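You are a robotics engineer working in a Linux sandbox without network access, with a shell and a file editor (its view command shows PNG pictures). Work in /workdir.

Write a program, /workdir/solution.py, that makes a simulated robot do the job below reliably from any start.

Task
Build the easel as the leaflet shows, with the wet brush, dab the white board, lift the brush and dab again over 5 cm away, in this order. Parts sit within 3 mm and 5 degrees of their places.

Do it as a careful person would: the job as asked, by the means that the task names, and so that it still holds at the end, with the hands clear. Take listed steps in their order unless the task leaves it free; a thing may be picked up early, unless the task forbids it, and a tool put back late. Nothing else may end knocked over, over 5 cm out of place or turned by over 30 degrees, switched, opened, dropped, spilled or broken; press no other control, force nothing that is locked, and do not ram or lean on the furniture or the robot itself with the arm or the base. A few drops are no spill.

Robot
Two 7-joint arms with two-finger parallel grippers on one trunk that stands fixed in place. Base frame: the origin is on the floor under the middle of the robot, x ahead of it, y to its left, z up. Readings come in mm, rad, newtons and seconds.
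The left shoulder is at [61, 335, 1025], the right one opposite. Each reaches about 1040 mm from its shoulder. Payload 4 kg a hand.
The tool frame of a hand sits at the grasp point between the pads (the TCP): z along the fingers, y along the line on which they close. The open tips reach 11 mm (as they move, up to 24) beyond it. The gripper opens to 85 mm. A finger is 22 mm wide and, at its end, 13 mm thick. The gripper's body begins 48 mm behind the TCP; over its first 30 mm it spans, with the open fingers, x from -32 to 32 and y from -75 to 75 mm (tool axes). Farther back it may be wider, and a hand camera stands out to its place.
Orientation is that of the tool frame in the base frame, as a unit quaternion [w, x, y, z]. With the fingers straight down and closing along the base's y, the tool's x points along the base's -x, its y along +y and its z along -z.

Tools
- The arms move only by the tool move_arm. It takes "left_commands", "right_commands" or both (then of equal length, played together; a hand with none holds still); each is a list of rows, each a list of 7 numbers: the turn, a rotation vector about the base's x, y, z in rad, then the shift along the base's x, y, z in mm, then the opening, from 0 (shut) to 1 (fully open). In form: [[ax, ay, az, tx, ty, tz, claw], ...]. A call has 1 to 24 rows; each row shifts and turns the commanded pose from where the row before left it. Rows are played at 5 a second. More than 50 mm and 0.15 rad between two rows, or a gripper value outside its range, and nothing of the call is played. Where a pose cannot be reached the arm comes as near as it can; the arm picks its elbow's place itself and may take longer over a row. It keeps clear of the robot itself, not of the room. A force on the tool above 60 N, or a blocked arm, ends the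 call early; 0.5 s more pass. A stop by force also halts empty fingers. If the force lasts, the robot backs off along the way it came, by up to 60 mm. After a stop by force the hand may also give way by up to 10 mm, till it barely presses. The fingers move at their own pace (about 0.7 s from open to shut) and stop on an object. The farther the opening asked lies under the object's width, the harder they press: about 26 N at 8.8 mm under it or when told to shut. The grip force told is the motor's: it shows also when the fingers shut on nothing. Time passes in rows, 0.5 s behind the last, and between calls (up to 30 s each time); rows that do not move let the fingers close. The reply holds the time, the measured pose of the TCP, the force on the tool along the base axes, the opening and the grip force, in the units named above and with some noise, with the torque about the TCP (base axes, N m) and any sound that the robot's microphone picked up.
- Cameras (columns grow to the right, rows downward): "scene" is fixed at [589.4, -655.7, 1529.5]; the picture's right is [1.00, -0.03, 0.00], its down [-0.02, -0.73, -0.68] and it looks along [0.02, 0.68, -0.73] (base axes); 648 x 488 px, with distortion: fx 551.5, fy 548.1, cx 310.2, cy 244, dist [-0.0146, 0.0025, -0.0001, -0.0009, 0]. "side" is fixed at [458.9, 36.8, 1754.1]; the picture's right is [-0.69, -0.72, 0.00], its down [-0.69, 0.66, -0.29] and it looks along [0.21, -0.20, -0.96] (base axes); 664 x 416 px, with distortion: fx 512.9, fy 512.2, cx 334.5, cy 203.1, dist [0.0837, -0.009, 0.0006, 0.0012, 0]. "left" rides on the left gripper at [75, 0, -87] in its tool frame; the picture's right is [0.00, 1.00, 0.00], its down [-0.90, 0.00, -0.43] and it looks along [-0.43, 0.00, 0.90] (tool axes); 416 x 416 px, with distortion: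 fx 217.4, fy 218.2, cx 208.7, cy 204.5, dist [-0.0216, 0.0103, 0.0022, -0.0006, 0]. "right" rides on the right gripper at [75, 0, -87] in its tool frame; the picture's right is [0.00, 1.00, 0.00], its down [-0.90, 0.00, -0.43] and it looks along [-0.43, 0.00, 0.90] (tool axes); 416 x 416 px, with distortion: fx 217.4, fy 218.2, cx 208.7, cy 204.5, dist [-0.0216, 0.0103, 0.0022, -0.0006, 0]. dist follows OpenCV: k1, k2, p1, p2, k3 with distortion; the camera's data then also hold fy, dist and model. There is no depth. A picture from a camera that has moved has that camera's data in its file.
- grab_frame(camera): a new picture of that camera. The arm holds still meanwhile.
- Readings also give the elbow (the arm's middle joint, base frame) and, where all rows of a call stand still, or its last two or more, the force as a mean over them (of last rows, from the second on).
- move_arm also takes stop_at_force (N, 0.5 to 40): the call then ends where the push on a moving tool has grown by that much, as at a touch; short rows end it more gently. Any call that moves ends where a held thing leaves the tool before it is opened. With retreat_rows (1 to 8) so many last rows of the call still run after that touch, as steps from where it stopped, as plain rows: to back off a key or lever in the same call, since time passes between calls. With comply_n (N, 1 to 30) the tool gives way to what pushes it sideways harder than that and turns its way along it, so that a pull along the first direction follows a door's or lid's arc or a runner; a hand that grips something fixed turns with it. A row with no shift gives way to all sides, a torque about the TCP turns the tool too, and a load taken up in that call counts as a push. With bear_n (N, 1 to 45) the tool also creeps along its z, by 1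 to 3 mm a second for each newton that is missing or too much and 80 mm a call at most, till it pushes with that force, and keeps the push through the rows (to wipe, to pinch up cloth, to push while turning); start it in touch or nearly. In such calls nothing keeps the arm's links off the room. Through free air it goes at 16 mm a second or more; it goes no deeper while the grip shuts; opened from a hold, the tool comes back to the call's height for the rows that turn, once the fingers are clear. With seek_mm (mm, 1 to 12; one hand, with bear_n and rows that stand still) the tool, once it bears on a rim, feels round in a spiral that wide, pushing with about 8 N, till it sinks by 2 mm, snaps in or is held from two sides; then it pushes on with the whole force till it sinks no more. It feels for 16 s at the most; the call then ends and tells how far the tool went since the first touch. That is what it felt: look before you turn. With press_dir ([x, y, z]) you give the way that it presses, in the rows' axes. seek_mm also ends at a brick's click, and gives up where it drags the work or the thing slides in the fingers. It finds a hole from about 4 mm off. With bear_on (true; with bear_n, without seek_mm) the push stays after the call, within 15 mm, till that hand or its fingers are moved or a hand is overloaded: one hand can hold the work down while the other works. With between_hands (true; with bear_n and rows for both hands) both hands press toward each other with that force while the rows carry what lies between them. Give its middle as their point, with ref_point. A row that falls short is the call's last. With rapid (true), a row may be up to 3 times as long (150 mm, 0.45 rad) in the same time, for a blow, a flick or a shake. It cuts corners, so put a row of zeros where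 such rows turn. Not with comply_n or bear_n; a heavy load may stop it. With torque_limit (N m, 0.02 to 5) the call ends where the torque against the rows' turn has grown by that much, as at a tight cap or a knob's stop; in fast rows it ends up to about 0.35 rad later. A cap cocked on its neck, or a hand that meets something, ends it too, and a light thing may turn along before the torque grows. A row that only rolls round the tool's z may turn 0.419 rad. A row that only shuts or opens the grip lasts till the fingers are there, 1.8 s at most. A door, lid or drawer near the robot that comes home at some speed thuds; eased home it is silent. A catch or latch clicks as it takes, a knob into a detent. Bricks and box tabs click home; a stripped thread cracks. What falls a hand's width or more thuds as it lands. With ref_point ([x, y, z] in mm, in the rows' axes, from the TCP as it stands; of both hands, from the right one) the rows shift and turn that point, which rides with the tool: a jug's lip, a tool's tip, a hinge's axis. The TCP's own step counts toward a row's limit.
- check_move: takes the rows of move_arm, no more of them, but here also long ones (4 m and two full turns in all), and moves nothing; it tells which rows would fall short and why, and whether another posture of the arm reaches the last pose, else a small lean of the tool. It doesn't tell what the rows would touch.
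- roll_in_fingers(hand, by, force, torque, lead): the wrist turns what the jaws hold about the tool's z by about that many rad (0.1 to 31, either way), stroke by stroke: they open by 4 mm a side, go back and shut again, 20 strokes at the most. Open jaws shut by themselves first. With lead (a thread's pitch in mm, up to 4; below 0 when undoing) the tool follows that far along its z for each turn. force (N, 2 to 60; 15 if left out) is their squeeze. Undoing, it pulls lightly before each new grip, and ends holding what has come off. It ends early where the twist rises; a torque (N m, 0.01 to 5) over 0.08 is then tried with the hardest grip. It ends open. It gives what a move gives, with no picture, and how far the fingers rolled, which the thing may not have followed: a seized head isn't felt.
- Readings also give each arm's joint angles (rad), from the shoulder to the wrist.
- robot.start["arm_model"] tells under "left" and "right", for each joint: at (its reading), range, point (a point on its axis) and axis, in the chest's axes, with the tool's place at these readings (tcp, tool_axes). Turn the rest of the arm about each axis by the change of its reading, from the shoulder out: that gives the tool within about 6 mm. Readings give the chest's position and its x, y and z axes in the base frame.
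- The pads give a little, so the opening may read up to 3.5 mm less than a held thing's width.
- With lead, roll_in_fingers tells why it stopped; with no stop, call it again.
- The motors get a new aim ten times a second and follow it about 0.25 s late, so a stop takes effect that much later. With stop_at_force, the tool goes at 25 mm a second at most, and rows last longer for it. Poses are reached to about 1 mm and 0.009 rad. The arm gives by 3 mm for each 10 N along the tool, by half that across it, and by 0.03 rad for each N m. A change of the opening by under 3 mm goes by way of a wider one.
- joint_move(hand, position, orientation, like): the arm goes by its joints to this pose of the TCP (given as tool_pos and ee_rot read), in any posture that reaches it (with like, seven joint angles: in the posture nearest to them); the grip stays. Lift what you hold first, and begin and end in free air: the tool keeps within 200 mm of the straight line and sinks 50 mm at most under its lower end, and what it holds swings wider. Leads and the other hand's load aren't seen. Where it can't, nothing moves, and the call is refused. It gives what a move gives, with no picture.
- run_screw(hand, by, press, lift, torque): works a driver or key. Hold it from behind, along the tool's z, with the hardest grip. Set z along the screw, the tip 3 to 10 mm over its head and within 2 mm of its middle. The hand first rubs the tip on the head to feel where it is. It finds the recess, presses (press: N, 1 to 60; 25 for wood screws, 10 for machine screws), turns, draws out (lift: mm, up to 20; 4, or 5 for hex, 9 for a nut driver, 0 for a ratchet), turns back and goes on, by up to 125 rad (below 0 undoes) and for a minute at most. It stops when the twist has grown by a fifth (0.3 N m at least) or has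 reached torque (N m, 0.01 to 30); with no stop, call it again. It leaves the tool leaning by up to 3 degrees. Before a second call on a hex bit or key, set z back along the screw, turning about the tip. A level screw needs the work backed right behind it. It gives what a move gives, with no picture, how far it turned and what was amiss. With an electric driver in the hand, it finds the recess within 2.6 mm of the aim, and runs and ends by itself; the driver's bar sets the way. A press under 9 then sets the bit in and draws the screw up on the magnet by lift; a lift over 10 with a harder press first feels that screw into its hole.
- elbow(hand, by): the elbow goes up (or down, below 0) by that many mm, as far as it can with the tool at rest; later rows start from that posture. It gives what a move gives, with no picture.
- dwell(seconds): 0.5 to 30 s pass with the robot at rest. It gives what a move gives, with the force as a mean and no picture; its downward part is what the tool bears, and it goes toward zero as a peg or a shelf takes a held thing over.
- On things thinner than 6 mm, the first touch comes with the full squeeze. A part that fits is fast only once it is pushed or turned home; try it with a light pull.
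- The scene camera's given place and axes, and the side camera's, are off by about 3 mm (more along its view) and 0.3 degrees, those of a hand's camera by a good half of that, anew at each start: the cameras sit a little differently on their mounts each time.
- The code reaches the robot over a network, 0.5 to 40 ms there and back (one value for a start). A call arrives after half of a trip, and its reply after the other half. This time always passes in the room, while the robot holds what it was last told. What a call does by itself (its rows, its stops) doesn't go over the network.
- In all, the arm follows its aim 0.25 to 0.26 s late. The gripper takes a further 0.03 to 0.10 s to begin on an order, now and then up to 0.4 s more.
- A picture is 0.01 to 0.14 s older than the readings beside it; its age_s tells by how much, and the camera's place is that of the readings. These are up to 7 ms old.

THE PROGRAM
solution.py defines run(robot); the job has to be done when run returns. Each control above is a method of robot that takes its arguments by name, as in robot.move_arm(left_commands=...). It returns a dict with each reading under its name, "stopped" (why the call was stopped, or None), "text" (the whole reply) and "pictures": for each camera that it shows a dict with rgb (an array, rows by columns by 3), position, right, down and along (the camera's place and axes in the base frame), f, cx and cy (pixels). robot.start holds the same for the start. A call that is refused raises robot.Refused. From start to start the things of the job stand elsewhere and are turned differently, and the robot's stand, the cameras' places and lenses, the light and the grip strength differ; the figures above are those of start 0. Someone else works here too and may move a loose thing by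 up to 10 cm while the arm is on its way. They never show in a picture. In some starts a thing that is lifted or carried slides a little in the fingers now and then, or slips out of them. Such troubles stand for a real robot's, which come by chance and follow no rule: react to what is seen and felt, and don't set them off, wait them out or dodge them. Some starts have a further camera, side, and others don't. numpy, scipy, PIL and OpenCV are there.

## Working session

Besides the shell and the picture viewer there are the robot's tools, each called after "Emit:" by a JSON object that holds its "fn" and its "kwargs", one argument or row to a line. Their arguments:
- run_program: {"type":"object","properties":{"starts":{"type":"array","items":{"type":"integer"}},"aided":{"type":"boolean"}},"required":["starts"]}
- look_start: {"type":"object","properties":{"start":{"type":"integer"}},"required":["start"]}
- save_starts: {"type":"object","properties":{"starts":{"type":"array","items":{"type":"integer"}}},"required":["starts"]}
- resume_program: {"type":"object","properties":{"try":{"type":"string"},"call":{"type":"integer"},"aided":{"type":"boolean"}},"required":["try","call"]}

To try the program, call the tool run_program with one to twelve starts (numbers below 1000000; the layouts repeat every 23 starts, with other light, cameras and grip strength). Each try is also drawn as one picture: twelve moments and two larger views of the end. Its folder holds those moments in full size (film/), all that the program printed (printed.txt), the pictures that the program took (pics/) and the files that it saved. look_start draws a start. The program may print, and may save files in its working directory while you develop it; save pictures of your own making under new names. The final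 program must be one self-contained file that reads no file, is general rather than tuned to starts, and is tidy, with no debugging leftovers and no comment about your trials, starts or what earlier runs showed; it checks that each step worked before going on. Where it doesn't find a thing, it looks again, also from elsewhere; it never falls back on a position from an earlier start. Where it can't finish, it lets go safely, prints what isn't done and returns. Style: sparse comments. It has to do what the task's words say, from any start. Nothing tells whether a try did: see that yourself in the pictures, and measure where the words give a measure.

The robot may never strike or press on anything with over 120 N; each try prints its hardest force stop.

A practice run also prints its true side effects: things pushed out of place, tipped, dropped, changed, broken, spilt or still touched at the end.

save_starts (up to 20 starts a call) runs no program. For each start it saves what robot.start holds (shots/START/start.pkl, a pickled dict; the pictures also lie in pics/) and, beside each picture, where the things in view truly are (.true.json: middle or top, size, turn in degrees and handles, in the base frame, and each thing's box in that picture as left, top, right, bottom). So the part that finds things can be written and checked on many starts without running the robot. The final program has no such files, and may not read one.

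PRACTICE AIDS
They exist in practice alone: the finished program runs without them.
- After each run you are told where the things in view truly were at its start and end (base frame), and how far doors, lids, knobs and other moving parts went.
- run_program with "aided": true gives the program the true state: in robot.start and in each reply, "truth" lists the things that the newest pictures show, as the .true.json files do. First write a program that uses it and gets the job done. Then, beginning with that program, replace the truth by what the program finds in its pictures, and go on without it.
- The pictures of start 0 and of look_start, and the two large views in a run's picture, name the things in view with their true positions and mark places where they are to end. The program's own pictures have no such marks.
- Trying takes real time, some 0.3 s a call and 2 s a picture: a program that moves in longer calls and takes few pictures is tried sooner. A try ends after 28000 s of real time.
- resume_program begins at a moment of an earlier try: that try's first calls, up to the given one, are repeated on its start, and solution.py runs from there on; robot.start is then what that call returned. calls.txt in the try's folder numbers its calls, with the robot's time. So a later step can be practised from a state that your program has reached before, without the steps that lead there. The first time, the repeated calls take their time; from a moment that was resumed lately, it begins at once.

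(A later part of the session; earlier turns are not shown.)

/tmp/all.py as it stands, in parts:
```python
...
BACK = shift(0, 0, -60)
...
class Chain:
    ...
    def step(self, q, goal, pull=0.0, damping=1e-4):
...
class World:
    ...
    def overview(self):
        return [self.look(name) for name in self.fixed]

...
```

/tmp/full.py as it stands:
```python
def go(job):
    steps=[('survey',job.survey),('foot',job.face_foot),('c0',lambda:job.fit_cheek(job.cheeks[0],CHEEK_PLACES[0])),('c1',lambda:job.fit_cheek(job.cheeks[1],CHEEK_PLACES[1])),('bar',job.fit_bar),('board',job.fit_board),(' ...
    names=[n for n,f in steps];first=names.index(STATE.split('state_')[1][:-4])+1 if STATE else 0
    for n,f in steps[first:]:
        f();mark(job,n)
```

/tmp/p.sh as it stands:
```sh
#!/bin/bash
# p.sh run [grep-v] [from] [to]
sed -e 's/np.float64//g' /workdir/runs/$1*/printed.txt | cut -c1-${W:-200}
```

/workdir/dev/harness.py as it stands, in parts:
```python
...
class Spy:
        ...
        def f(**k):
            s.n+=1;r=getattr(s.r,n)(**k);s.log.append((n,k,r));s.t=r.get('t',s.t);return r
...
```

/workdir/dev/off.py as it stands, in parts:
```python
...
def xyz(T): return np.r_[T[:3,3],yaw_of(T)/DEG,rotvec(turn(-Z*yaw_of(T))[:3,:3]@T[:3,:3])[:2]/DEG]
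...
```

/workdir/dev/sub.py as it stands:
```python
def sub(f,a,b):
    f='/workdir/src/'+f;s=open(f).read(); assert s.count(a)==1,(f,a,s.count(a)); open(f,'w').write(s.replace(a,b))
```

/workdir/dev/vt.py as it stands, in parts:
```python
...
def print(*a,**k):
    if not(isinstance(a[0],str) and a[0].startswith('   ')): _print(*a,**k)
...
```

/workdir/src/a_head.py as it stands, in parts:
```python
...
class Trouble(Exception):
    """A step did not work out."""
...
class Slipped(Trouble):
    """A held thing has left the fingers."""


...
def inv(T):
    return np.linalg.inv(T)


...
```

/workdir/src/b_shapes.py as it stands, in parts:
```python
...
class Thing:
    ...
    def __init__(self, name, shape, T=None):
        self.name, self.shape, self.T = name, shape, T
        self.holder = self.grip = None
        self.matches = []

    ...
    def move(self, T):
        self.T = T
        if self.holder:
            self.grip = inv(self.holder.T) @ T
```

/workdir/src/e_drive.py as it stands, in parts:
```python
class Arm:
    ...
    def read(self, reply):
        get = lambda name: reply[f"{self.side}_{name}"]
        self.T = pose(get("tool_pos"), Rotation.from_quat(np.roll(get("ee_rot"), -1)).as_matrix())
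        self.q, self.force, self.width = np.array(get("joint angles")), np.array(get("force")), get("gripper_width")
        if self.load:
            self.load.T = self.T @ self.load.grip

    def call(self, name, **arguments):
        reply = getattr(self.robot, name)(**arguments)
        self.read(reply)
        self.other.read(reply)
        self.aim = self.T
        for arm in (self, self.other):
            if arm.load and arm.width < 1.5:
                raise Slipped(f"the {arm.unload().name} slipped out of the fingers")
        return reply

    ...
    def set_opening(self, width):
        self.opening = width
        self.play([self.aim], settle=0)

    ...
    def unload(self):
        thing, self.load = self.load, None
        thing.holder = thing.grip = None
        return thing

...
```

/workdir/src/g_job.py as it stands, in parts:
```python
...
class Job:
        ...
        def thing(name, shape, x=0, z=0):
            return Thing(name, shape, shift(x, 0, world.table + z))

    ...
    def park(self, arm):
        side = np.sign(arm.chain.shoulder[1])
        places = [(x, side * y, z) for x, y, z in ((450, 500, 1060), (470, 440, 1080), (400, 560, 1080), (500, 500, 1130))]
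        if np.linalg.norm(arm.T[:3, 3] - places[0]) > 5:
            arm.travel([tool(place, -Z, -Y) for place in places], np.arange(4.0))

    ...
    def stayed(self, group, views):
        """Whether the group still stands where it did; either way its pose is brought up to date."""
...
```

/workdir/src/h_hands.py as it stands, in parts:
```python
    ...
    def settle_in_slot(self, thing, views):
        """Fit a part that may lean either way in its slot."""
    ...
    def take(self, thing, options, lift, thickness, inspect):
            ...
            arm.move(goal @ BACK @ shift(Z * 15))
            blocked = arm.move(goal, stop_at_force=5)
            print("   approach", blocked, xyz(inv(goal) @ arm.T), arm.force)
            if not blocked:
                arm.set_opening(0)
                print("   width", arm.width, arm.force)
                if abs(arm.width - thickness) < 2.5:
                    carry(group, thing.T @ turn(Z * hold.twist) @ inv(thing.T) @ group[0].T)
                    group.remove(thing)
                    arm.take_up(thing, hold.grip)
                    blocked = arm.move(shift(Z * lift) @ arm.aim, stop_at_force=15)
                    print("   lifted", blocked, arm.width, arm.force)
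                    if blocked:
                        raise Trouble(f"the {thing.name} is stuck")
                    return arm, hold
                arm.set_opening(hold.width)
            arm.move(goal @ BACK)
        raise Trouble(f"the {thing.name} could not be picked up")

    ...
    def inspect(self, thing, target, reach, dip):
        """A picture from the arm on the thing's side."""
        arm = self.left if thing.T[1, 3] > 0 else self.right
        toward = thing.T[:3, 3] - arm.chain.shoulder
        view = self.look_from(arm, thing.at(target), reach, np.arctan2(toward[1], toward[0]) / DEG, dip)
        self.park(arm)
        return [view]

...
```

```bash
cd /workdir; cat dev/harness.py dev/p.sh dev/ev.py dev/plan.py dev/all.sh; cat dev/fake.py; ls runs | tail -12; ls runs/031_start0
```

```text
import pickle as _pk, time as _time, os as _os, glob as _glob, traceback as _tb
np.set_printoptions(precision=2,suppress=True,linewidth=200)
World.debug=[]
import builtins as _b
def print(*a,**k):
    with open('debug.txt','a') as f: _b.print(*a,file=f,**k)
class Spy:
    def __init__(s,r): s.r=r;s.start=r.start;s.Refused=r.Refused;s.log=[('start',{},r.start)];s.n=0;s.t=0
    def __getattr__(s,n):
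        if n.startswith('__'): raise AttributeError(n)
        def f(**k):
            s.n+=1;r=getattr(s.r,n)(**k);s.log.append((n,k,r));s.t=r.get('t',s.t);return r
        return f
def xyz(T): return np.r_[T[:3,3],yaw_of(T)/DEG,rotvec(turn(-Z*yaw_of(T))[:3,:3]@T[:3,:3])[:2]/DEG]
_spy=None
_KINDS=dict(FOOT=FOOT,CHEEK=CHEEK,BAR=BAR,BOARD=BOARD,TRAY=TRAY,BLOCK=BLOCK,BRUSH=BRUSH,REST=REST)
class _P(_pk.Pickler):
    def persistent_id(s,o):
        if o is _spy: return 'robot'
        if isinstance(o,type) and globals().get(o.__name__) is o and o.__module__==Job.__module__: return 'c:'+o.__name__
        for k,v in _KINDS.items():
            if o is v: return 'c:'+k
    def reducer_override(s,o):
        if type(o).__module__==Job.__module__ and not isinstance(o,type) and hasattr(o,'__dict__') and not callable(o): return object.__new__,(type(o),),o.__dict__
        return NotImplemented
class _U(_pk.Unpickler):
    def persistent_load(s,p): return _spy if p=='robot' else globals()[p[2:]]
def dump(o,name):
    with open(name+'.pkl','wb') as f: _P(f).dump(o)
def undump(f): return _U(open(f,'rb')).load()
def mark(job,name):
    dump(job,'state_'+name);print(f'== {name} call {_spy.n} t {_spy.t:.0f} cpu {_time.process_time():.0f}',World.debug[:] or '');World.debug.clear()
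def tr(name):
    for e in _spy.log[::-1]:
        t=[(t['centre'],t['yaw'],t['tilt']) for t in e[2].get('truth',[]) if t['name']==name]
        if t: return t
_look=World.look
_views=[]
def _keep(s,name):
    v=_look(s,name);v.name=name;v.i=_spy.n;v.raw=_spy.log[-1][2]['pictures'][name]['rgb'];return v
World.look=_keep
def run(robot):
    global _spy
    _spy=Spy(robot)
    try:
        if STATE:
            job=undump(_glob.glob('/workdir/runs/'+STATE)[0]);_spy.n=CALL
            if 'left_tool_pos' in robot.start:
                for a in job.world.arms: a.read(robot.start);a.aim=getattr(a,'aim',a.T)
        else: job=Job(_spy)
        go(job)
    except Exception as e: print(_tb.format_exc());_b.print('FAIL',repr(e),'>'.join(f.name for f in _tb.extract_tb(e.__traceback__)[2:]))
    finally:
        _pk.dump(_spy.log,open('log.pkl','wb'));mark(job,'end')
#!/bin/bash
# p.sh run [grep-v] [from] [to]
sed -e 's/np.float64//g' /workdir/runs/$1*/debug.txt | cut -c1-${W:-200}
# what truly happened in aided runs: python dev/ev.py RUN...
exec(open('/workdir/dev/off.py').read())
def TT(r,s): return pose(r[s+'_tool_pos'],Rotation.from_quat(np.roll(r[s+'_ee_rot'],-1)).as_matrix())
for d in [d for run in sys.argv[1:] for d in sorted(glob.glob(f"/workdir/runs/{run}*"))]:
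    log=pickle.load(open(d+'/log.pkl','rb'));last={};R=None;rel={};out=[];marks=[]
    for l in open(d+'/debug.txt'):
        if l.startswith('== '): marks.append((int(l.split()[3]),l.split()[1]))
    ph=lambda i:next((n for c,n in marks if c>=i),'?')
    for i,(c,k,r) in enumerate(log):
        if 'left_tool_pos' in r:
            for s in('left','right'):
                if R and R[s+'_gripper_width']>3 and r[s+'_gripper_width']<1.5 and R[s+'_grasp_force']>10: out.append(f'{ph(i)}@{i} LOST {s} {str(r["stopped"])[:90]}')
            R=r
        tr={}
        for t in r.get('truth',[]): tr.setdefault(t['name'],[]).append(t)
        for n in('easel foot','easel parts holder','white board holder','brush rest','mixing slab'):
            if n in tr:
                t=tr[n][0];p=np.r_[t['centre'],t['yaw']]
                if n in last and np.abs(p-last[n]).max()>6 and not k.get('between_hands'): out.append(f'{ph(i)}@{i} {n} moved {p-last[n]}')
                last[n]=p
        for n in('easel cheek','cross bar','white board','wet brush'):
            for s in('left','right'):
                if n in tr and R[s+'_grasp_force']>10 and R[s+'_gripper_width']>3:
                    p=min((apply(inv(TT(R,s)),t['centre']) for t in tr[n]),key=np.linalg.norm)
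                    if abs(p[1])<4 and np.linalg.norm(p)<125:
                        if (s,n) in rel and np.linalg.norm(p-rel[s,n])>2.5: out.append(f'{ph(i)}@{i} {n} slid {(p-rel[s,n]).round(1)}')
                        if (s,n) not in rel or np.linalg.norm(p-rel[s,n])>2.5: rel[s,n]=p
                elif R[s+'_grasp_force']<5: rel.pop((s,n),None)
            if n in tr and n!='easel cheek':
                t=tr[n][0];p=np.r_[t['centre'],t['yaw']]
                if n in last and np.abs(p-last[n])[:3].max()>6 and all(R[s+'_grasp_force']<5 for s in('left','right')): out.append(f'{ph(i)}@{i} {n} moved {p-last[n]}')
                last[n]=p
    print(d.split('/')[-1],marks[-2:-1],*out,sep='\n   ')
exec(open('/workdir/dev/fake.py').read());quiet(())
for s in map(int,sys.argv[1:]):
    job=fake_job(s);w=job.world;t0=time.time();out=[]
    try:
        for a in w.arms: job.park(a)
        whole(job,lambda n:out.append(f'{n}:{time.time()-t0:.0f}'))
    except Trouble as e: out.append(f'FAIL {e} '+'>'.join(f.name for f in traceback.extract_tb(e.__traceback__)[2:]));why(e)
    print(s,*out,w.robot.n,w.robot.rows,flush=True)
export OMP_NUM_THREADS=1 OPENBLAS_NUM_THREADS=1; f=$1; shift; A=("$@"); [ ${#A[@]} = 0 ] && A=($(seq 0 22)); h=$(( (${#A[@]}+1)/2 ))
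(python $f ${A[@]:0:$h} > /tmp/o1 2>&1 & sleep 1; python $f ${A[@]:$h} > /tmp/o2 2>&1; wait); cat /tmp/o1 /tmp/o2
# kinematic stand-in for the robot: planning checks without pictures
exec(open('/workdir/dev/off.py').read())
import geo,traceback
class Fake:
    Refused=ValueError
    def __init__(s,start):
        s.start=start;s.n=0;s.rows=0;s.thick=0
        s.ch={k:Chain(start,k) for k in('left','right')};s.q={k:np.array(start[k+'_joint angles']) for k in s.ch};s.w={k:85. for k in s.ch}
    def reply(s):
        s.n+=1;r={'stopped':None}
        for k,c in s.ch.items():
            T=c.forward(s.q[k])[0];r.update({k+'_tool_pos':T[:3,3],k+'_ee_rot':np.roll(Rotation.from_matrix(T[:3,:3]).as_quat(),1),k+'_joint angles':s.q[k],k+'_force':np.zeros(3),k+'_gripper_width':s.w[k]})
        return r
    def move_arm(s,ref_point=None,**k):
        ref=None if ref_point is None else s.ch['right'].forward(s.q['right'])[0][:3,3]+ref_point
        for a,c in s.ch.items():
            T=c.forward(s.q[a])[0];p=ref
            for row in k.get(a+'_commands',[]):
                row=np.array(row);s.rows+=1
                assert np.linalg.norm(row[:3])<=.15 and np.linalg.norm(row[3:6])<=50 and 0<=row[6]<=1,row
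                T=shift(row[3:6])@turn(row[:3],T[:3,3] if p is None else p)@T
                if p is not None: p=p+row[3:6]
                for _ in range(4): s.q[a]=c.step(s.q[a],T)[0]
                s.w[a]=max(row[6]*85,s.thick)
        return s.reply()
    def dwell(s,**k): return s.reply()
    def elbow(s,hand,by):
        c=s.ch[hand];T=c.forward(s.q[hand])[0];qq=c.solve([T])[0][0];q=s.q[hand]
        for _ in range(30): q=c.step(q,T,.2*(qq-q))[0]
        for _ in range(3): q=c.step(q,T)[0]
        s.q[hand]=q;return s.reply()
def fake_job(s):
    st=pickle.load(open(f'/workdir/shots/{s}/start.pkl','rb'));rb=Fake(st);job=Job(rb);w=job.world;G,T=layout(s)
    for a,b in zip(sum(job.groups,[]),sum(G,[])): a.T=b.T
    w.things=sum(job.groups,[])
    cells=w.cells();H=np.zeros(w.size[:2])
    vs=[View(st['pictures'][c],w.cameras[c],w) for c in w.fixed];w.align(vs);w.map_clutter(vs)
    far=cells[:,:,0,0]>900;H[far]=w.heights[far]
    for n,L in T.items():
        if n in('easel foot','easel cheek','cross bar','white board','wet brush','brush rest','easel parts holder','white board holder','leaflet'): continue
        for t in L:
            l=apply(inv(P(t,0)),cells[:,:,0]);m=(np.abs(l[...,0])<t['size'][0]/2+6)&(np.abs(l[...,1])<t['size'][1]/2+6);H[m]=np.maximum(H[m],t['foot_top_z'][1]-740+8)
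    w.heights=H;w.room=distance_transform_edt(cells[...,2]-w.table>H[...,None])*CELL-CELL/2
    w.look=lambda n:None
    for n in('stayed','glance','verify','check_load','settle_in_slot'): setattr(job,n,lambda *a,**k:True)
    job.paint_mark=lambda v,a:np.array([0,a,0]);job.draw_bar_in=lambda *a:None
    take=job.take
    def take2(thing,*a,**k):
        rb.thick={BOARD:4,BRUSH:11}.get(thing.shape,5);return take(thing,*a,**k)
    job.take=take2
    return job
_fit=fit
def fit(groups,views,*a,**k):
    return _fit(groups,views,*a,**k) if views and views[0] is not None else 1.0
_print=print
def quiet(keep=('hold',)):
    globals()['print']=lambda *a,**k:_print(*a,**k) if not(isinstance(a[0],str) and a[0].startswith('   ')) or any(x in a[0] for x in keep) else None
def whole(job,after=lambda n:None):
    for n,f in(('foot',job.face_foot),('c0',lambda:job.fit_cheek(job.cheeks[0],CHEEK_PLACES[0])),('c1',lambda:job.fit_cheek(job.cheeks[1],CHEEK_PLACES[1])),('bar',job.fit_bar),('board',job.fit_board),('brush',job.take_brush),('d0',lambda:job.dab(-35)),('d1',lambda:job.dab(35)),('back',job.return_brush)):
        f();after(n)
def culprit(a,q):
    c,r=a.balls(q);w=a.world;d=w.clearance(c,(a.load,))-r;k=d.argmin()
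    who=min(w.things,key=lambda t:1e9 if t.holder else t.shape.clearance(apply(inv(t.T),c[k])))
    return f'{a.clearance(q):.0f} (room {d[k]:.0f} ball {k}/{len(d)} tool {apply(inv(a.chain.forward(q)[0]),c[k]).round()} near {who.name} {apply(inv(who.T),c[k]).round()})'
def why(e):
    tb=e.__traceback__;fr=None
    while tb:
        if tb.tb_frame.f_code.co_name=='travel': fr=tb.tb_frame
        tb=tb.tb_next
    if not fr: return
    L=fr.f_locals;a=L['self'];i=np.argmin(L['total']);q=L['q'][i];goal=L['goals'][i]
    _print('  here',culprit(a,a.q),a.q,'\n  goal',culprit(a,q),q,'strain',L['total'][i].round(1),'tried',L['tried'],'check',L['check'] and L['check'](i,q))
    if not np.isfinite(L['total'][i]): return
    free=a.free_test(q,L['margin'])
    _print('  ways',[np.bincount([len(x[0]) for x in a.ways_out(T,qq,free)],minlength=13)[[3,7,12]] for T,qq in((a.T,a.q),(goal,q))],end=' ')
    for p in itertools.islice(a.routes(goal,q,free),10):
        Q=a.chain.follow(a.q,p);_print('F' if Q is None else f'{a.clearance(Q).min():.0f}/{a.clearance(np.linspace(np.vstack([a.q,Q[:-1]]),Q,5)).min():.0f}',end=' ')
    _print()
025_start16
026_start16
027_start16
028_start16
029_start16
030_start16
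031_start0
031_start1
031_start2
031_start3
031_start4
031_start5
calls.txt
debug.txt
film
film.png
log.pkl
pics
printed.txt
solution.py
state_back.pkl
state_bar.pkl
state_board.pkl
state_brush.pkl
state_c0.pkl
state_c1.pkl
state_d0.pkl
state_d1.pkl
state_end.pkl
state_foot.pkl
state_survey.pkl
```

View /workdir/start0/pics/000_scene.png

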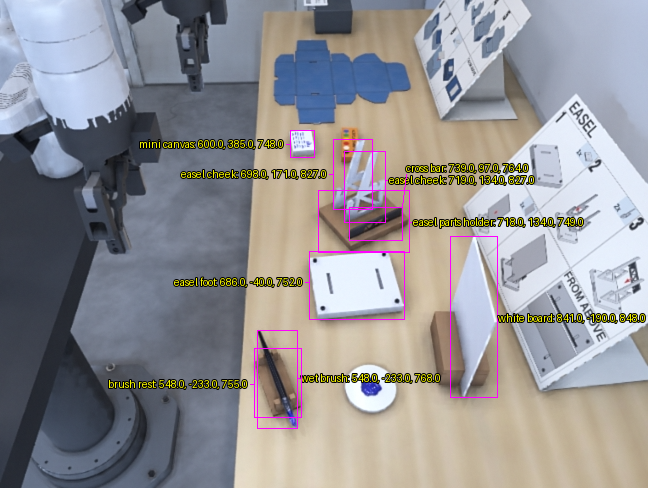

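```bash
cd /workdir; cat dev/sub.py; cat dev/off.py; cat > /tmp/e.py <<'EOF'
exec(open('/workdir/dev/sub.py').read())
sub('src/a_head.py','''    """A held thing has left the fingers."""
''','''    """A held thing has left the fingers of an arm."""

    def __init__(self, arm, thing):
        super().__init__(f"the {thing.name} slipped out of the fingers")
        self.arm, self.thing = arm, thing
''')
sub('src/e_drive.py','raise Slipped(f"the {arm.unload().name} slipped out of the fingers")','raise Slipped(arm, arm.unload())')
sub('src/h_hands.py','''                    group.remove(thing)
''','''                    group.remove(thing)
                    thing.home = group, inv(group[0].T) @ thing.T
''')
sub('src/b_shapes.py','self.holder = self.grip = None\n        self.matches','self.holder = self.grip = self.home = None\n        self.matches')
open('src/h_hands.py','a').write('''
    def recover(self, arm, thing):
        """Find a thing that has left the fingers."""
        print("   recover", thing.name, xyz(thing.T))
        group, slot = thing.home
        thing.T = group[0].T @ slot
        group.append(thing)
        arm.set_opening(16)
        arm.move(arm.aim @ BACK)
        arm.opening = 85
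        self.park(arm.other)
        self.park(arm)
        views = self.inspect(thing, thing.shape.centre, 280, 50) + self.world.overview()
        self.stayed(group, views)
        if self.settle_in_slot(thing, views) < 0.5:
            raise Trouble(f"the {thing.name} has fallen over")

    def attempt(self, step):
        for _ in range(3):
            try:
                return step()
            except Slipped as slip:
                self.recover(slip.arm, slip.thing)
        raise Trouble("it keeps slipping")
''')
sub('dev/full.py','f();mark','job.attempt(f);mark')
EOF
python /tmp/e.py; dev/mk.sh dev/full.py
```

```text
def sub(f,a,b):
    f='/workdir/src/'+f;s=open(f).read(); assert s.count(a)==1,(f,a,s.count(a)); open(f,'w').write(s.replace(a,b))
# offline harness: rebuild Views from a run's log.pkl
import sys,pickle,glob,time,os
sys.path.insert(0,'/workdir/dev')
from sheet import sheet
open('/tmp/all.py','w').write(''.join(open(f).read() for f in sorted(glob.glob('/workdir/src/*.py'))));exec(compile(open('/tmp/all.py').read(),'/tmp/all.py','exec'))
np.set_printoptions(precision=2,suppress=True,linewidth=200)
class R0:
    def __init__(s,start): s.start=start
if 'World' not in globals():
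  class World:
    def __init__(s,robot):
        s.things=[];s.table=740.
        s.arms=[Arm(robot,k,s) for k in ('left','right')];s.arms[0].other,s.arms[1].other=s.arms[::-1]
        s.cameras={'left':Camera(.2,2),'right':Camera(.2,2),'scene':Camera(.3,3),'side':Camera(.3,3)}
def replay(run):
    run=glob.glob(f'/workdir/runs/{run}*')[0]
    log=pickle.load(open(run+'/log.pkl','rb'));w=World(R0(log[0][2]));V=[];truth={}
    for i,(n,k,r) in enumerate(log):
        if 'left_tool_pos' in r:
            for a in w.arms: a.read(r)
        for t in r.get('truth',[]): truth[(t['name'],tuple(t['centre']))]=t
        if n in('grab_frame','start'):
            for c,p in r['pictures'].items():
                if n=='start' and c in('left','right'): continue
                v=View(p,w.cameras[c],w);v.name=c;v.i=i;v.raw=p['rgb'];V.append(v)
    T={}
    for (n,c),t in truth.items(): T.setdefault(n,[]).append(t)
    return w,V,T,log
def P(t,z,d=0): return flat(*t['centre'][:2],z,(t['yaw']+d)*DEG)
def xyz(T): return np.r_[T[:3,3],yaw_of(T)/DEG,rotvec(turn(-Z*yaw_of(T))[:3,:3]@T[:3,:3])[:2]/DEG]
def draw(v,things,k=4,pad=12,reach=2,others=None,size=None):
    pts=np.vstack([v.project(apply(v.place(t),t.shape.corners)) for t in things]);h,w=v.raw.shape[:2]
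    a=np.clip(pts.min(0)-pad,0,(w-8,h-8)).astype(int);b=np.clip(pts.max(0)+pad,a+8,(w,h)).astype(int)
    if size: k=size/max(b-a)
    im=cv2.resize(v.raw[a[1]:b[1],a[0]:b[0],::-1],None,fx=k,fy=k,interpolation=cv2.INTER_CUBIC)
    for t in things:
        p,g,o,s,pl=v.edges(t,reach);s=s/pl
        if not len(p): continue
        u=v.project(p);n=unit(v.project(p+unit(g)*.1)-u)
        for ui,ni,oi,si in zip(u,n,o,s):
            q=((ui-a+.5)*k-.5)*16;cv2.circle(im,tuple(int(x) for x in q),20,(0,200,0) if si>.3 and abs(oi)<1 else (0,0,255),-1,cv2.LINE_AA,4)
    return im
def rect(v,T,ax,xr,yr,res,off=0,step=10):
    import geo
    xs=np.arange(xr[0],xr[1],res);ys=np.arange(yr[1],yr[0],-res);E=np.eye(3)
    Pn=xs[None,:,None]*E[ax[0]]+ys[:,None,None]*E[ax[1]]+off*E[3-ax[0]-ax[1]]
    uv=v.project(apply(T,Pn)).astype(np.float32)
    return geo.grid(cv2.remap(v.raw,uv[...,0],uv[...,1],cv2.INTER_CUBIC),xr,yr,res,step)[...,::-1].copy()
import json
def loadview(f,w):
    p=json.load(open(f[:-4]+'.json'));p['rgb']=cv2.imread(f)[...,::-1].copy();n=f[:-4].split('_')[-1]
    arms,w.arms=w.arms,[];v=View(p,w.cameras[n],w);w.arms=arms;v.name=n;v.raw=p['rgb'];return v
def cal(run):
    w,V,T,log=replay(run);foot=Thing('foot',FOOT,P(T['easel foot'][-1],740));H=[v for v in V if v.name in('left','right')]
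    fit([[foot]],H,np.array([.001,.001,.1,10,10,3]),[w.cameras['left'],w.cameras['right']]);w.things.append(foot)
    return w,H,T,foot
World.debug=[]
def groups(z=740):
    mk=lambda n,s,x,h:Thing(n,s,shift(x,0,z+h))
    return [[mk('foot',FOOT,0,0)],[mk('tray',TRAY,0,0),mk('c0',CHEEK,-42,6),mk('c1',CHEEK,0,6),mk('bar',BAR,42,9)],[mk('block',BLOCK,0,0),mk('board',BOARD,0,6)],[mk('rest',REST,0,0),mk('brush',BRUSH,0,28)]]
def hmap(w):
    im=cv2.applyColorMap(np.uint8(np.clip(w.heights*1.3+40*(w.heights>0),0,255)),cv2.COLORMAP_JET);im[w.heights==0]=255;im=cv2.resize(im,None,fx=4,fy=4,interpolation=0)
    for t in w.things:
        p=cv2.convexHull(np.int32(((apply(t.T,t.shape.corners)-w.origin)[:,[1,0]]/CELL+.5)*4));cv2.polylines(im,[p],True,(0,0,0),1)
    e=int(((w.edge-w.origin[0])/CELL+.5)*4);im[e]=0
    return im[::-1,::-1].copy()
def layout(s):
    import geo
    T=geo.truth(s)
    for o in (s+23,):
        if os.path.exists(f'/workdir/shots/{o}'):
            for k,v in geo.truth(o).items(): T.setdefault(k,v)
    G=groups();carry(G[0],P(T['easel foot'][0],740))
    b=T['cross bar'][0] if 'cross bar' in T else None
    c=T['easel cheek'];yaw=c[0]['yaw'];c=max(c,key=lambda t:-t['centre'][1]);
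    if len(T['easel cheek'])<2 and b: carry(G[1],P(b,740,-90)@shift(-42,0,0))
    else: carry(G[1],P(c,740)@shift(0,-1,0))
    carry(G[2],P(T['white board'][0],740,90));carry(G[3],P(T["wet brush"][0],740,-90))
    return G,T
def loadjob(f):
    "state pickle -> job (no robot)"
    g=globals()
    if '_U' not in g: exec(open('/workdir/dev/harness.py').read().split('def mark')[0].replace('def print(','def _dprint('),g)
    return undump(glob.glob('/workdir/runs/'+f)[0])
def rerun(job,run,lo=0,hi=9999,names=None):
    "views of a run's log, made with the job's world"
    log=pickle.load(open(glob.glob(f'/workdir/runs/{run}*')[0]+'/log.pkl','rb'));w=job.world;V=[]
    for i,(n,k,r) in enumerate(log):
        if i>hi: break
        if 'left_tool_pos' in r:
            for a in w.arms: a.read(r)
        if n=='grab_frame' and i>=lo:
            for c,p in r['pictures'].items():
                if names and c not in names: continue
                v=View(p,w.cameras[c],w);v.name=c;v.i=i;v.raw=p['rgb'];V.append(v)
    return V,logTraceback (most recent call last):
  File "/tmp/e.py", line 2, in <module>
    sub('src/a_head.py','''    """A held thing has left the fingers."""
    ~~~^^^^^^^^^^^^^^^^^^^^^^^^^^^^^^^^^^^^^^^^^^^^^^^^^^^^^^^^^^^^^^^^
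    ''','''    """A held thing has left the fingers of an arm."""
    ^^^^^^^^^^^^^^^^^^^^^^^^^^^^^^^^^^^^^^^^^^^^^^^^^^^^^^^^^^^^^
    ...<3 lines>...
            self.arm, self.thing = arm, thing
            ^^^^^^^^^^^^^^^^^^^^^^^^^^^^^^^^^
    ''')
    ^^^^
  File "<string>", line 2, in sub
FileNotFoundError: [Errno 2] No such file or directory: '/workdir/src/src/a_head.py'
```

Emit:
{"fn": "run_program", "kwargs": {
  "starts": [2,3,5,7,8,9,10,11,12,13],
  "aided": true
}}

```text
start 2: the program ran to its end; ended at 301 s after 134 calls; force stops 0; side effects: easel cheek0 is still touched; picture: runs/032_start2/film.png
truly, at the start (base frame, mm): easel foot middle [637.0, 1.0, 752.0], turned 13.0 degrees; easel cheek middle [630.0, 218.0, 827.0], turned -101.0 degrees; easel cheek middle [622.0, 177.0, 827.0], turned -101.0 degrees; cross bar middle [613.0, 136.0, 764.0], turned -11.0 degrees; white board middle [809.0, -154.0, 848.0], turned -94.0 degrees; wet brush middle [593.0, -233.0, 768.0], turned -93.0 degrees; brush rest middle [593.0, -233.0, 755.0], turned -93.0 degrees; mixing slab middle [695.0, -195.0, 746.0], turned -90.0 degrees; grey joint bracket middle [575.0, -400.0, 756.0], turned -90.0 degrees
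truly, at the end (base frame, mm): easel foot middle [564.0, -26.0, 752.0], turned -96.0 degrees; easel cheek middle [574.0, 20.0, 840.0], turned -96.0 degrees; easel cheek middle [623.0, 176.0, 827.0], turned -101.0 degrees; cross bar middle [613.0, 136.0, 764.0], turned -11.0 degrees; white board middle [809.0, -154.0, 848.0], turned -94.0 degrees; wet brush middle [593.0, -233.0, 768.0], turned -93.0 degrees; easel parts holder middle [621.0, 177.0, 749.0], turned -101.0 degrees; mixing slab middle [695.0, -195.0, 746.0], turned -90.0 degrees; brush rest middle [593.0, -233.0, 755.0], turned -93.0 degrees; white board holder middle [809.0, -154.0, 765.0], turned -94.0 degrees; grey joint bracket middle [575.0, -485.0, 756.0], turned -90.0 degrees; grey joint bracket middle [575.0, -400.0, 756.0], turned -90.0 degrees; arm turntable middle [590.0, -595.0, 753.0], turned -90.0 degrees; blue servo middle [685.0, -505.0, 760.0], turned -90.0 degrees; leaflet middle [922.0, 172.0, 873.0], turned -95.0 degrees; blue servo middle [685.0, -415.0, 760.0], turned -90.0 degrees
FAIL Trouble('the left arm was held up on its way') <lambda>>fit_cheek>seat>bring>travel

start 3: the program ran to its end; ended at 482 s after 223 calls; force stops 0; side effects: none; picture: runs/032_start3/film.png
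truly, at the start (base frame, mm): easel foot middle [592.0, 19.0, 752.0], turned -147.0 degrees; easel cheek middle [659.0, 243.0, 827.0], turned -86.0 degrees; easel cheek middle [662.0, 201.0, 827.0], turned -86.0 degrees; cross bar middle [664.0, 159.0, 764.0], turned 4.0 degrees; white board middle [824.0, -146.0, 848.0], turned -118.0 degrees; wet brush middle [551.0, -195.0, 768.0], turned -113.0 degrees; brush rest middle [551.0, -195.0, 755.0], turned -113.0 degrees; mixing slab middle [695.0, -195.0, 746.0], turned -90.0 degrees; easel parts holder middle [661.0, 201.0, 749.0], turned -86.0 degrees; mini canvas middle [600.0, 435.0, 748.0], turned -85.0 degrees; grey joint bracket middle [575.0, -400.0, 756.0], turned -90.0 degrees; white board holder middle [824.0, -146.0, 765.0], turned -118.0 degrees; paint set middle [710.0, 425.0, 749.0], turned -94.0 degrees; blue servo middle [685.0, -415.0, 760.0], turned -90.0 degrees; grey joint bracket middle [575.0, -485.0, 756.0], turned -90.0 degrees
truly, at the end (base frame, mm): easel foot middle [587.0, 18.0, 752.0], turned -97.0 degrees; easel cheek middle [594.0, 62.0, 828.0], turned -98.0 degrees; easel cheek middle [582.0, -27.0, 828.0], turned -97.0 degrees; cross bar middle [617.0, 14.0, 824.0], turned -97.0 degrees; white board middle [586.0, 17.0, 888.0], turned -98.0 degrees; wet brush middle [551.0, -195.0, 768.0], turned -114.0 degrees; grey joint bracket middle [575.0, -485.0, 756.0], turned -90.0 degrees; grey joint bracket middle [575.0, -400.0, 756.0], turned -90.0 degrees; mini canvas middle [600.0, 435.0, 748.0], turned -85.0 degrees; arm turntable middle [590.0, -595.0, 753.0], turned -90.0 degrees; blue servo middle [685.0, -505.0, 760.0], turned -90.0 degrees; blue servo middle [685.0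, -415.0, 760.0], turned -90.0 degrees; blue servo middle [705.0, -595.0, 760.0], turned -90.0 degrees; paint set middle [710.0, 425.0, 749.0], turned -94.0 degrees; short link middle [794.0, -480.0, 781.0], turned -90.0 degrees; long link middle [794.0, -415.0, 790.0], turned -90.0 degrees

start 5: the program ran to its end; ended at 550 s after 264 calls; force stops 0; side effects: none; picture: runs/032_start5/film.png
truly, at the start (base frame, mm): easel foot middle [675.0, 13.0, 752.0], turned -1.0 degrees; easel cheek middle [647.0, 243.0, 827.0], turned -79.0 degrees; easel cheek middle [655.0, 202.0, 827.0], turned -79.0 degrees; cross bar middle [662.0, 161.0, 764.0], turned 11.0 degrees; white board middle [805.0, -140.0, 848.0], turned -90.0 degrees; wet brush middle [572.0, -187.0, 768.0], turned -103.0 degrees; brush rest middle [572.0, -187.0, 755.0], turned -103.0 degrees; mixing slab middle [695.0, -195.0, 746.0], turned -90.0 degrees; grey joint bracket middle [575.0, -400.0, 756.0], turned -90.0 degrees; white board holder middle [805.0, -140.0, 765.0], turned -90.0 degrees; blue servo middle [685.0, -415.0, 760.0], turned -90.0 degrees; grey joint bracket middle [575.0, -485.0, 756.0], turned -90.0 degrees; mini canvas middle [600.0, 435.0, 748.0], turned -85.0 degrees; long link middle [794.0, -415.0, 790.0], turned -90.0 degrees
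truly, at the end (base frame, mm): easel foot middle [569.0, 29.0, 752.0], turned -100.0 degrees; easel cheek middle [578.0, 73.0, 828.0], turned -101.0 degrees; easel cheek middle [562.0, -16.0, 828.0], turned -100.0 degrees; cross bar middle [598.0, 23.0, 824.0], turned -100.0 degrees; white board middle [568.0, 30.0, 888.0], turned -100.0 degrees; wet brush middle [571.0, -187.0, 768.0], turned -104.0 degrees; grey joint bracket middle [575.0, -485.0, 756.0], turned -90.0 degrees; grey joint bracket middle [575.0, -400.0, 756.0], turned -90.0 degrees; mini canvas middle [600.0, 435.0, 748.0], turned -85.0 degrees; arm turntable middle [590.0, -595.0, 753.0], turned -90.0 degrees; blue servo middle [685.0, -505.0, 760.0], turned -90.0 degrees; blue servo middle [685.0, -415.0, 760.0], turned -90.0 degrees; blue servo middle [705.0, -595.0, 760.0], turned -90.0 degrees; paint set middle [710.0, 425.0, 749.0], turned -94.0 degrees; short link middle [794.0, -480.0, 781.0], turned -90.0 degrees; long link middle [794.0, -415.0, 790.0], turned -90.0 degrees

start 7: the program ran to its end; ended at 516 s after 241 calls; force stops 0; side effects: none; picture: runs/032_start7/film.png
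truly, at the start (base frame, mm): easel foot middle [602.0, 4.0, 752.0], turned -16.0 degrees; easel cheek middle [656.0, 228.0, 827.0], turned -61.0 degrees; easel cheek middle [676.0, 192.0, 827.0], turned -61.0 degrees; cross bar middle [696.0, 155.0, 764.0], turned 29.0 degrees; white board middle [840.0, -238.0, 848.0], turned -111.0 degrees; wet brush middle [592.0, -225.0, 768.0], turned -99.0 degrees; brush rest middle [592.0, -225.0, 755.0], turned -99.0 degrees; mixing slab middle [695.0, -195.0, 746.0], turned -90.0 degrees; grey joint bracket middle [575.0, -400.0, 756.0], turned -90.0 degrees
truly, at the end (base frame, mm): easel foot middle [565.0, -10.0, 752.0], turned -95.0 degrees; easel cheek middle [570.0, 36.0, 828.0], turned -95.0 degrees; easel cheek middle [562.0, -55.0, 828.0], turned -95.0 degrees; cross bar middle [595.0, -12.0, 824.0], turned -95.0 degrees; white board middle [564.0, -10.0, 888.0], turned -95.0 degrees; wet brush middle [592.0, -226.0, 768.0], turned -99.0 degrees; grey joint bracket middle [575.0, -485.0, 756.0], turned -90.0 degrees; grey joint bracket middle [575.0, -400.0, 756.0], turned -90.0 degrees; mini canvas middle [600.0, 435.0, 748.0], turned -85.0 degrees; arm turntable middle [590.0, -595.0, 753.0], turned -90.0 degrees; blue servo middle [705.0, -595.0, 760.0], turned -90.0 degrees; paint set middle [710.0, 425.0, 749.0], turned -94.0 degrees; brush rest middle [592.0, -225.0, 755.0], turned -99.0 degrees; short link middle [794.0, -480.0, 781.0], turned -90.0 degrees; long link middle [794.0, -415.0, 790.0], turned -90.0 degrees

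start 8: the program ran to its end; ended at 399 s after 176 calls; force stops 0; side effects: none; picture: runs/032_start8/film.png
truly, at the start (base frame, mm): easel foot middle [695.0, -32.0, 752.0], turned -178.0 degrees; easel cheek middle [613.0, 175.0, 827.0], turned -90.0 degrees; easel cheek middle [613.0, 133.0, 827.0], turned -90.0 degrees; cross bar middle [613.0, 91.0, 764.0], turned 0.0 degrees; white board middle [823.0, -279.0, 848.0], turned -126.0 degrees; wet brush middle [555.0, -250.0, 768.0], turned -98.0 degrees; brush rest middle [555.0, -250.0, 755.0], turned -98.0 degrees; easel parts holder middle [612.0, 133.0, 749.0], turned -90.0 degrees; grey joint bracket middle [575.0, -450.0, 756.0], turned -90.0 degrees
truly, at the end (base frame, mm): easel foot middle [561.0, -50.0, 752.0], turned -90.0 degrees; easel cheek middle [561.0, -5.0, 828.0], turned -90.0 degrees; easel cheek middle [561.0, -95.0, 828.0], turned -90.0 degrees; cross bar middle [590.0, -50.0, 824.0], turned 90.0 degrees; white board middle [823.0, -279.0, 848.0], turned -126.0 degrees; wet brush middle [555.0, -250.0, 768.0], turned -98.0 degrees; easel parts holder middle [612.0, 131.0, 749.0], turned -89.0 degrees; brush rest middle [555.0, -250.0, 755.0], turned -98.0 degrees; mixing slab middle [695.0, -245.0, 746.0], turned -90.0 degrees; white board holder middle [823.0, -279.0, 765.0], turned -126.0 degrees; leaflet middle [958.0, 87.0, 873.0], turned -82.0 degrees; grey joint bracket middle [575.0, -450.0, 756.0], turned -90.0 degrees
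FAIL NoWay('the right arm finds no way') fit_bar>park>travel

start 9: the program ran to its end; ended at 641 s after 294 calls; force stops 0; side effects: none; picture: runs/032_start9/film.png
truly, at the start (base frame, mm): easel foot middle [689.0, -33.0, 752.0], turned 85.0 degrees; easel cheek middle [676.0, 214.0, 827.0], turned -97.0 degrees; easel cheek middle [670.0, 172.0, 827.0], turned -97.0 degrees; cross bar middle [664.0, 130.0, 764.0], turned -7.0 degrees; white board middle [854.0, -189.0, 848.0], turned -93.0 degrees; wet brush middle [620.0, -265.0, 768.0], turned -72.0 degrees; brush rest middle [621.0, -265.0, 755.0], turned -72.0 degrees; mixing slab middle [745.0, -245.0, 746.0], turned -90.0 degrees; grey joint bracket middle [625.0, -450.0, 756.0], turned -90.0 degrees; easel parts holder middle [669.0, 172.0, 749.0], turned -97.0 degrees; white board holder middle [854.0, -189.0, 765.0], turned -93.0 degrees; mini canvas middle [650.0, 385.0, 748.0], turned -85.0 degrees
truly, at the end (base frame, mm): easel foot middle [628.0, -28.0, 752.0], turned -95.0 degrees; easel cheek middle [634.0, 16.0, 828.0], turned -95.0 degrees; easel cheek middle [625.0, -74.0, 828.0], turned -95.0 degrees; cross bar middle [658.0, -31.0, 824.0], turned -95.0 degrees; white board middle [627.0, -30.0, 888.0], turned -95.0 degrees; wet brush middle [621.0, -265.0, 768.0], turned -72.0 degrees; grey joint bracket middle [625.0, -535.0, 756.0], turned -90.0 degrees; grey joint bracket middle [625.0, -450.0, 756.0], turned -90.0 degrees; mini canvas middle [650.0, 385.0, 748.0], turned -85.0 degrees; arm turntable middle [640.0, -645.0, 753.0], turned -90.0 degrees; blue servo middle [735.0, -465.0, 760.0], turned -90.0 degrees; blue servo middle [735.0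, -555.0, 760.0], turned -90.0 degrees; brush rest middle [621.0, -265.0, 755.0], turned -72.0 degrees

start 10: the program ran to its end; ended at 555 s after 255 calls; force stops 0; side effects: none; picture: runs/032_start10/film.png
truly, at the start (base frame, mm): easel foot middle [654.0, 18.0, 752.0], turned 90.0 degrees; easel cheek middle [695.0, 248.0, 827.0], turned -106.0 degrees; easel cheek middle [683.0, 208.0, 827.0], turned -106.0 degrees; cross bar middle [670.0, 168.0, 764.0], turned -16.0 degrees; white board middle [806.0, -225.0, 848.0], turned -108.0 degrees; wet brush middle [561.0, -133.0, 768.0], turned -94.0 degrees; brush rest middle [561.0, -133.0, 755.0], turned -94.0 degrees; mixing slab middle [695.0, -195.0, 746.0], turned -90.0 degrees; grey joint bracket middle [575.0, -400.0, 756.0], turned -90.0 degrees; easel parts holder middle [682.0, 208.0, 749.0], turned -106.0 degrees
truly, at the end (base frame, mm): easel foot middle [607.0, 13.0, 752.0], turned -103.0 degrees; easel cheek middle [618.0, 57.0, 828.0], turned -103.0 degrees; easel cheek middle [598.0, -31.0, 828.0], turned -102.0 degrees; white board middle [606.0, 15.0, 888.0], turned -103.0 degrees; wet brush middle [561.0, -133.0, 768.0], turned -94.0 degrees; grey joint bracket middle [575.0, -485.0, 756.0], turned -90.0 degrees; grey joint bracket middle [575.0, -400.0, 756.0], turned -90.0 degrees; mini canvas middle [600.0, 435.0, 748.0], turned -85.0 degrees; arm turntable middle [590.0, -595.0, 753.0], turned -90.0 degrees; blue servo middle [685.0, -505.0, 760.0], turned -90.0 degrees; blue servo middle [685.0, -415.0, 760.0], turned -90.0 degrees; blue servo middle [705.0, -595.0, 760.0], turned -90.0 degrees; paint set middle [710.0, 425.0, 749.0], turned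 -94.0 degrees; short link middle [794.0, -480.0, 781.0], turned -90.0 degrees; long link middle [794.0, -415.0, 790.0], turned -90.0 degrees
FAIL Trouble('the brush is out of reach') take_brush>take>reach_for

start 11: the program ran to its end; ended at 628 s after 311 calls; force stops 0; side effects: none; picture: runs/032_start11/film.png
truly, at the start (base frame, mm): easel foot middle [624.0, 18.0, 752.0], turned -60.0 degrees; easel cheek middle [647.0, 268.0, 827.0], turned -113.0 degrees; easel cheek middle [630.0, 229.0, 827.0], turned -113.0 degrees; cross bar middle [613.0, 191.0, 764.0], turned -23.0 degrees; white board middle [818.0, -227.0, 848.0], turned -112.0 degrees; wet brush middle [558.0, -230.0, 768.0], turned -61.0 degrees; brush rest middle [558.0, -230.0, 755.0], turned -61.0 degrees; mini canvas middle [600.0, 435.0, 748.0], turned -85.0 degrees; grey joint bracket middle [575.0, -400.0, 756.0], turned -90.0 degrees
truly, at the end (base frame, mm): easel foot middle [578.0, 16.0, 752.0], turned -99.0 degrees; easel cheek middle [587.0, 61.0, 828.0], turned -99.0 degrees; easel cheek middle [573.0, -29.0, 828.0], turned -99.0 degrees; cross bar middle [608.0, 12.0, 824.0], turned -99.0 degrees; white board middle [578.0, 16.0, 888.0], turned -99.0 degrees; wet brush middle [558.0, -231.0, 768.0], turned -61.0 degrees; grey joint bracket middle [575.0, -485.0, 756.0], turned -90.0 degrees; grey joint bracket middle [575.0, -400.0, 756.0], turned -90.0 degrees; mini canvas middle [600.0, 435.0, 748.0], turned -85.0 degrees; arm turntable middle [590.0, -595.0, 753.0], turned -90.0 degrees; blue servo middle [685.0, -505.0, 760.0], turned -90.0 degrees; blue servo middle [685.0, -415.0, 760.0], turned -90.0 degrees; blue servo middle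 [705.0, -595.0, 760.0], turned -90.0 degrees; paint set middle [710.0, 425.0, 749.0], turned -94.0 degrees; brush rest middle [558.0, -230.0, 755.0], turned -61.0 degrees; short link middle [794.0, -480.0, 781.0], turned -90.0 degrees

start 12: the program ran to its end; ended at 619 s after 327 calls; force stops 0; side effects: none; picture: runs/032_start12/film.png
truly, at the start (base frame, mm): easel foot middle [694.0, 66.0, 752.0], turned 71.0 degrees; easel cheek middle [707.0, 313.0, 827.0], turned -73.0 degrees; easel cheek middle [719.0, 273.0, 827.0], turned -73.0 degrees; cross bar middle [730.0, 232.0, 764.0], turned 17.0 degrees; white board middle [893.0, -163.0, 848.0], turned -55.0 degrees; wet brush middle [620.0, -173.0, 768.0], turned -91.0 degrees; brush rest middle [620.0, -173.0, 755.0], turned -91.0 degrees; easel parts holder middle [718.0, 272.0, 749.0], turned -73.0 degrees; mini canvas middle [650.0, 485.0, 748.0], turned -85.0 degrees; grey joint bracket middle [625.0, -350.0, 756.0], turned -90.0 degrees; mixing slab middle [745.0, -145.0, 746.0], turned -90.0 degrees
truly, at the end (base frame, mm): easel foot middle [629.0, 68.0, 752.0], turned -99.0 degrees; easel cheek middle [637.0, 112.0, 828.0], turned -100.0 degrees; easel cheek middle [622.0, 23.0, 828.0], turned -100.0 degrees; cross bar middle [658.0, 62.0, 824.0], turned -99.0 degrees; white board middle [627.0, 68.0, 888.0], turned -100.0 degrees; wet brush middle [622.0, -176.0, 768.0], turned -92.0 degrees; grey joint bracket middle [625.0, -435.0, 756.0], turned -90.0 degrees; arm turntable middle [640.0, -545.0, 753.0], turned -90.0 degrees; mini canvas middle [650.0, 485.0, 748.0], turned -85.0 degrees; grey joint bracket middle [625.0, -350.0, 756.0], turned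 -90.0 degrees; blue servo middle [735.0, -455.0, 760.0], turned -90.0 degrees; blue servo middle [755.0, -545.0, 760.0], turned -90.0 degrees; blue servo middle [735.0, -365.0, 760.0], turned -90.0 degrees; paint set middle [760.0, 475.0, 749.0], turned -94.0 degrees

start 13: the program ran to its end; ended at 269 s after 111 calls; force stops 0; side effects: none; picture: runs/032_start13/film.png
truly, at the start (base frame, mm): easel foot middle [653.0, 14.0, 752.0], turned -8.0 degrees; easel cheek middle [612.0, 242.0, 827.0], turned -88.0 degrees; easel cheek middle [613.0, 200.0, 827.0], turned -88.0 degrees; cross bar middle [614.0, 158.0, 764.0], turned 2.0 degrees; white board middle [829.0, -160.0, 848.0], turned -85.0 degrees; wet brush middle [578.0, -181.0, 768.0], turned -83.0 degrees; easel parts holder middle [612.0, 200.0, 749.0], turned -88.0 degrees; brush rest middle [578.0, -181.0, 755.0], turned -83.0 degrees; mini canvas middle [600.0, 435.0, 748.0], turned -85.0 degrees; paint set middle [710.0, 425.0, 749.0], turned -94.0 degrees; mixing slab middle [695.0, -195.0, 746.0], turned -90.0 degrees; grey joint bracket middle [575.0, -400.0, 756.0], turned -90.0 degrees
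truly, at the end (base frame, mm): easel foot middle [564.0, 9.0, 752.0], turned -98.0 degrees; easel cheek middle [787.0, 242.0, 784.0], turned -86.0 degrees; easel cheek middle [614.0, 200.0, 827.0], turned -88.0 degrees; cross bar middle [614.0, 158.0, 764.0], turned 2.0 degrees; white board middle [829.0, -160.0, 848.0], turned -85.0 degrees; wet brush middle [579.0, -180.0, 768.0], turned -85.0 degrees; easel parts holder middle [612.0, 200.0, 749.0], turned -88.0 degrees; grey joint bracket middle [575.0, -485.0, 756.0], turned -90.0 degrees; grey joint bracket middle [575.0, -400.0, 756.0], turned -90.0 degrees; arm turntable middle [590.0, -595.0, 753.0], turned -90.0 degrees; mini canvas middle [600.0, 435.0, 748.0], turned -85.0 degrees; blue servo middle [685.0, -505.0, 760.0], turned -90.0 degrees; blue servo middle [685.0, -415.0, 760.0], turned -90.0 degrees; paint set middle [710.0, 425.0, 749.0], turned -94.0 degrees; blue servo middle [705.0, -595.0, 760.0], turned -90.0 degrees; short link middle [794.0, -480.0, 781.0], turned -90.0 degrees
FAIL Slipped('the cheek slipped out of the fingers') <lambda>>fit_cheek>seat>bring>travel>play>call
```

```bash
cd /workdir; sed -i "s#f='/workdir/src/'+f#f='/workdir/src/'+f.replace('src/','')#" dev/sub.py; python /tmp/e.py; python dev/ev.py 032
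```

```text
032_start10
   [(248, 'board')]
   bar@202 cross bar slid [-0.1  0.7  3.1]
   board@235 white board slid [-4.6  0.1  1.3]
032_start11
   [(311, 'back')]
   c0@108 easel cheek slid [ 2.1 -0.2  2.7]
   c0@110 easel cheek slid [3.9 0.1 9. ]
   c1@138 easel cheek slid [-2.7 -0.3  4.1]
   c1@139 easel cheek slid [-23.1   0.4  10.9]
   bar@202 cross bar slid [-0.1  0.7  3.3]
   bar@209 cross bar slid [-0.1 -0.2  4.3]
032_start12
   [(327, 'back')]
   foot@114 easel foot moved [ 16. -12.   0.   0.]
   foot@115 easel foot moved [ 42. -29.   0.   0.]
032_start13
   [(100, 'foot')]
   end@111 LOST left stopped in row 13 (left hand): the held thing left the tool; the commanded pose is now the
032_start2
   [(121, 'foot')]
   end@132 easel cheek slid [-19.4   0.9  26.4]
032_start3
   [(223, 'back')]
   bar@134 cross bar slid [-0.2  1.   2.5]
032_start5
   [(264, 'back')]
   c0@97 easel cheek slid [-3.9 -0.1  4.8]
   board@189 white board holder moved [ -6.  -2.   0. -10.]
   board@191 white board slid [ 7.9 -1.   1.3]
   board@197 white board slid [ 5.7 -0.4  1.7]
   d1@246 wet brush slid [-2.5  1.2  0.1]
032_start7
   [(241, 'back')]
   board@187 white board slid [-5.4  0.4  1.6]
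032_start8
   [(147, 'c1')]
032_start9
   [(294, 'back')]
   board@236 white board holder moved [  1.   1.   0. -20.]Traceback (most recent call last):
  File "/tmp/e.py", line 40, in <module>
    sub('dev/full.py','f();mark','job.attempt(f);mark')
    ~~~^^^^^^^^^^^^^^^^^^^^^^^^^^^^^^^^^^^^^^^^^^^^^^^^
  File "<string>", line 2, in sub
FileNotFoundError: [Errno 2] No such file or directory: '/workdir/src/dev/full.py'
```

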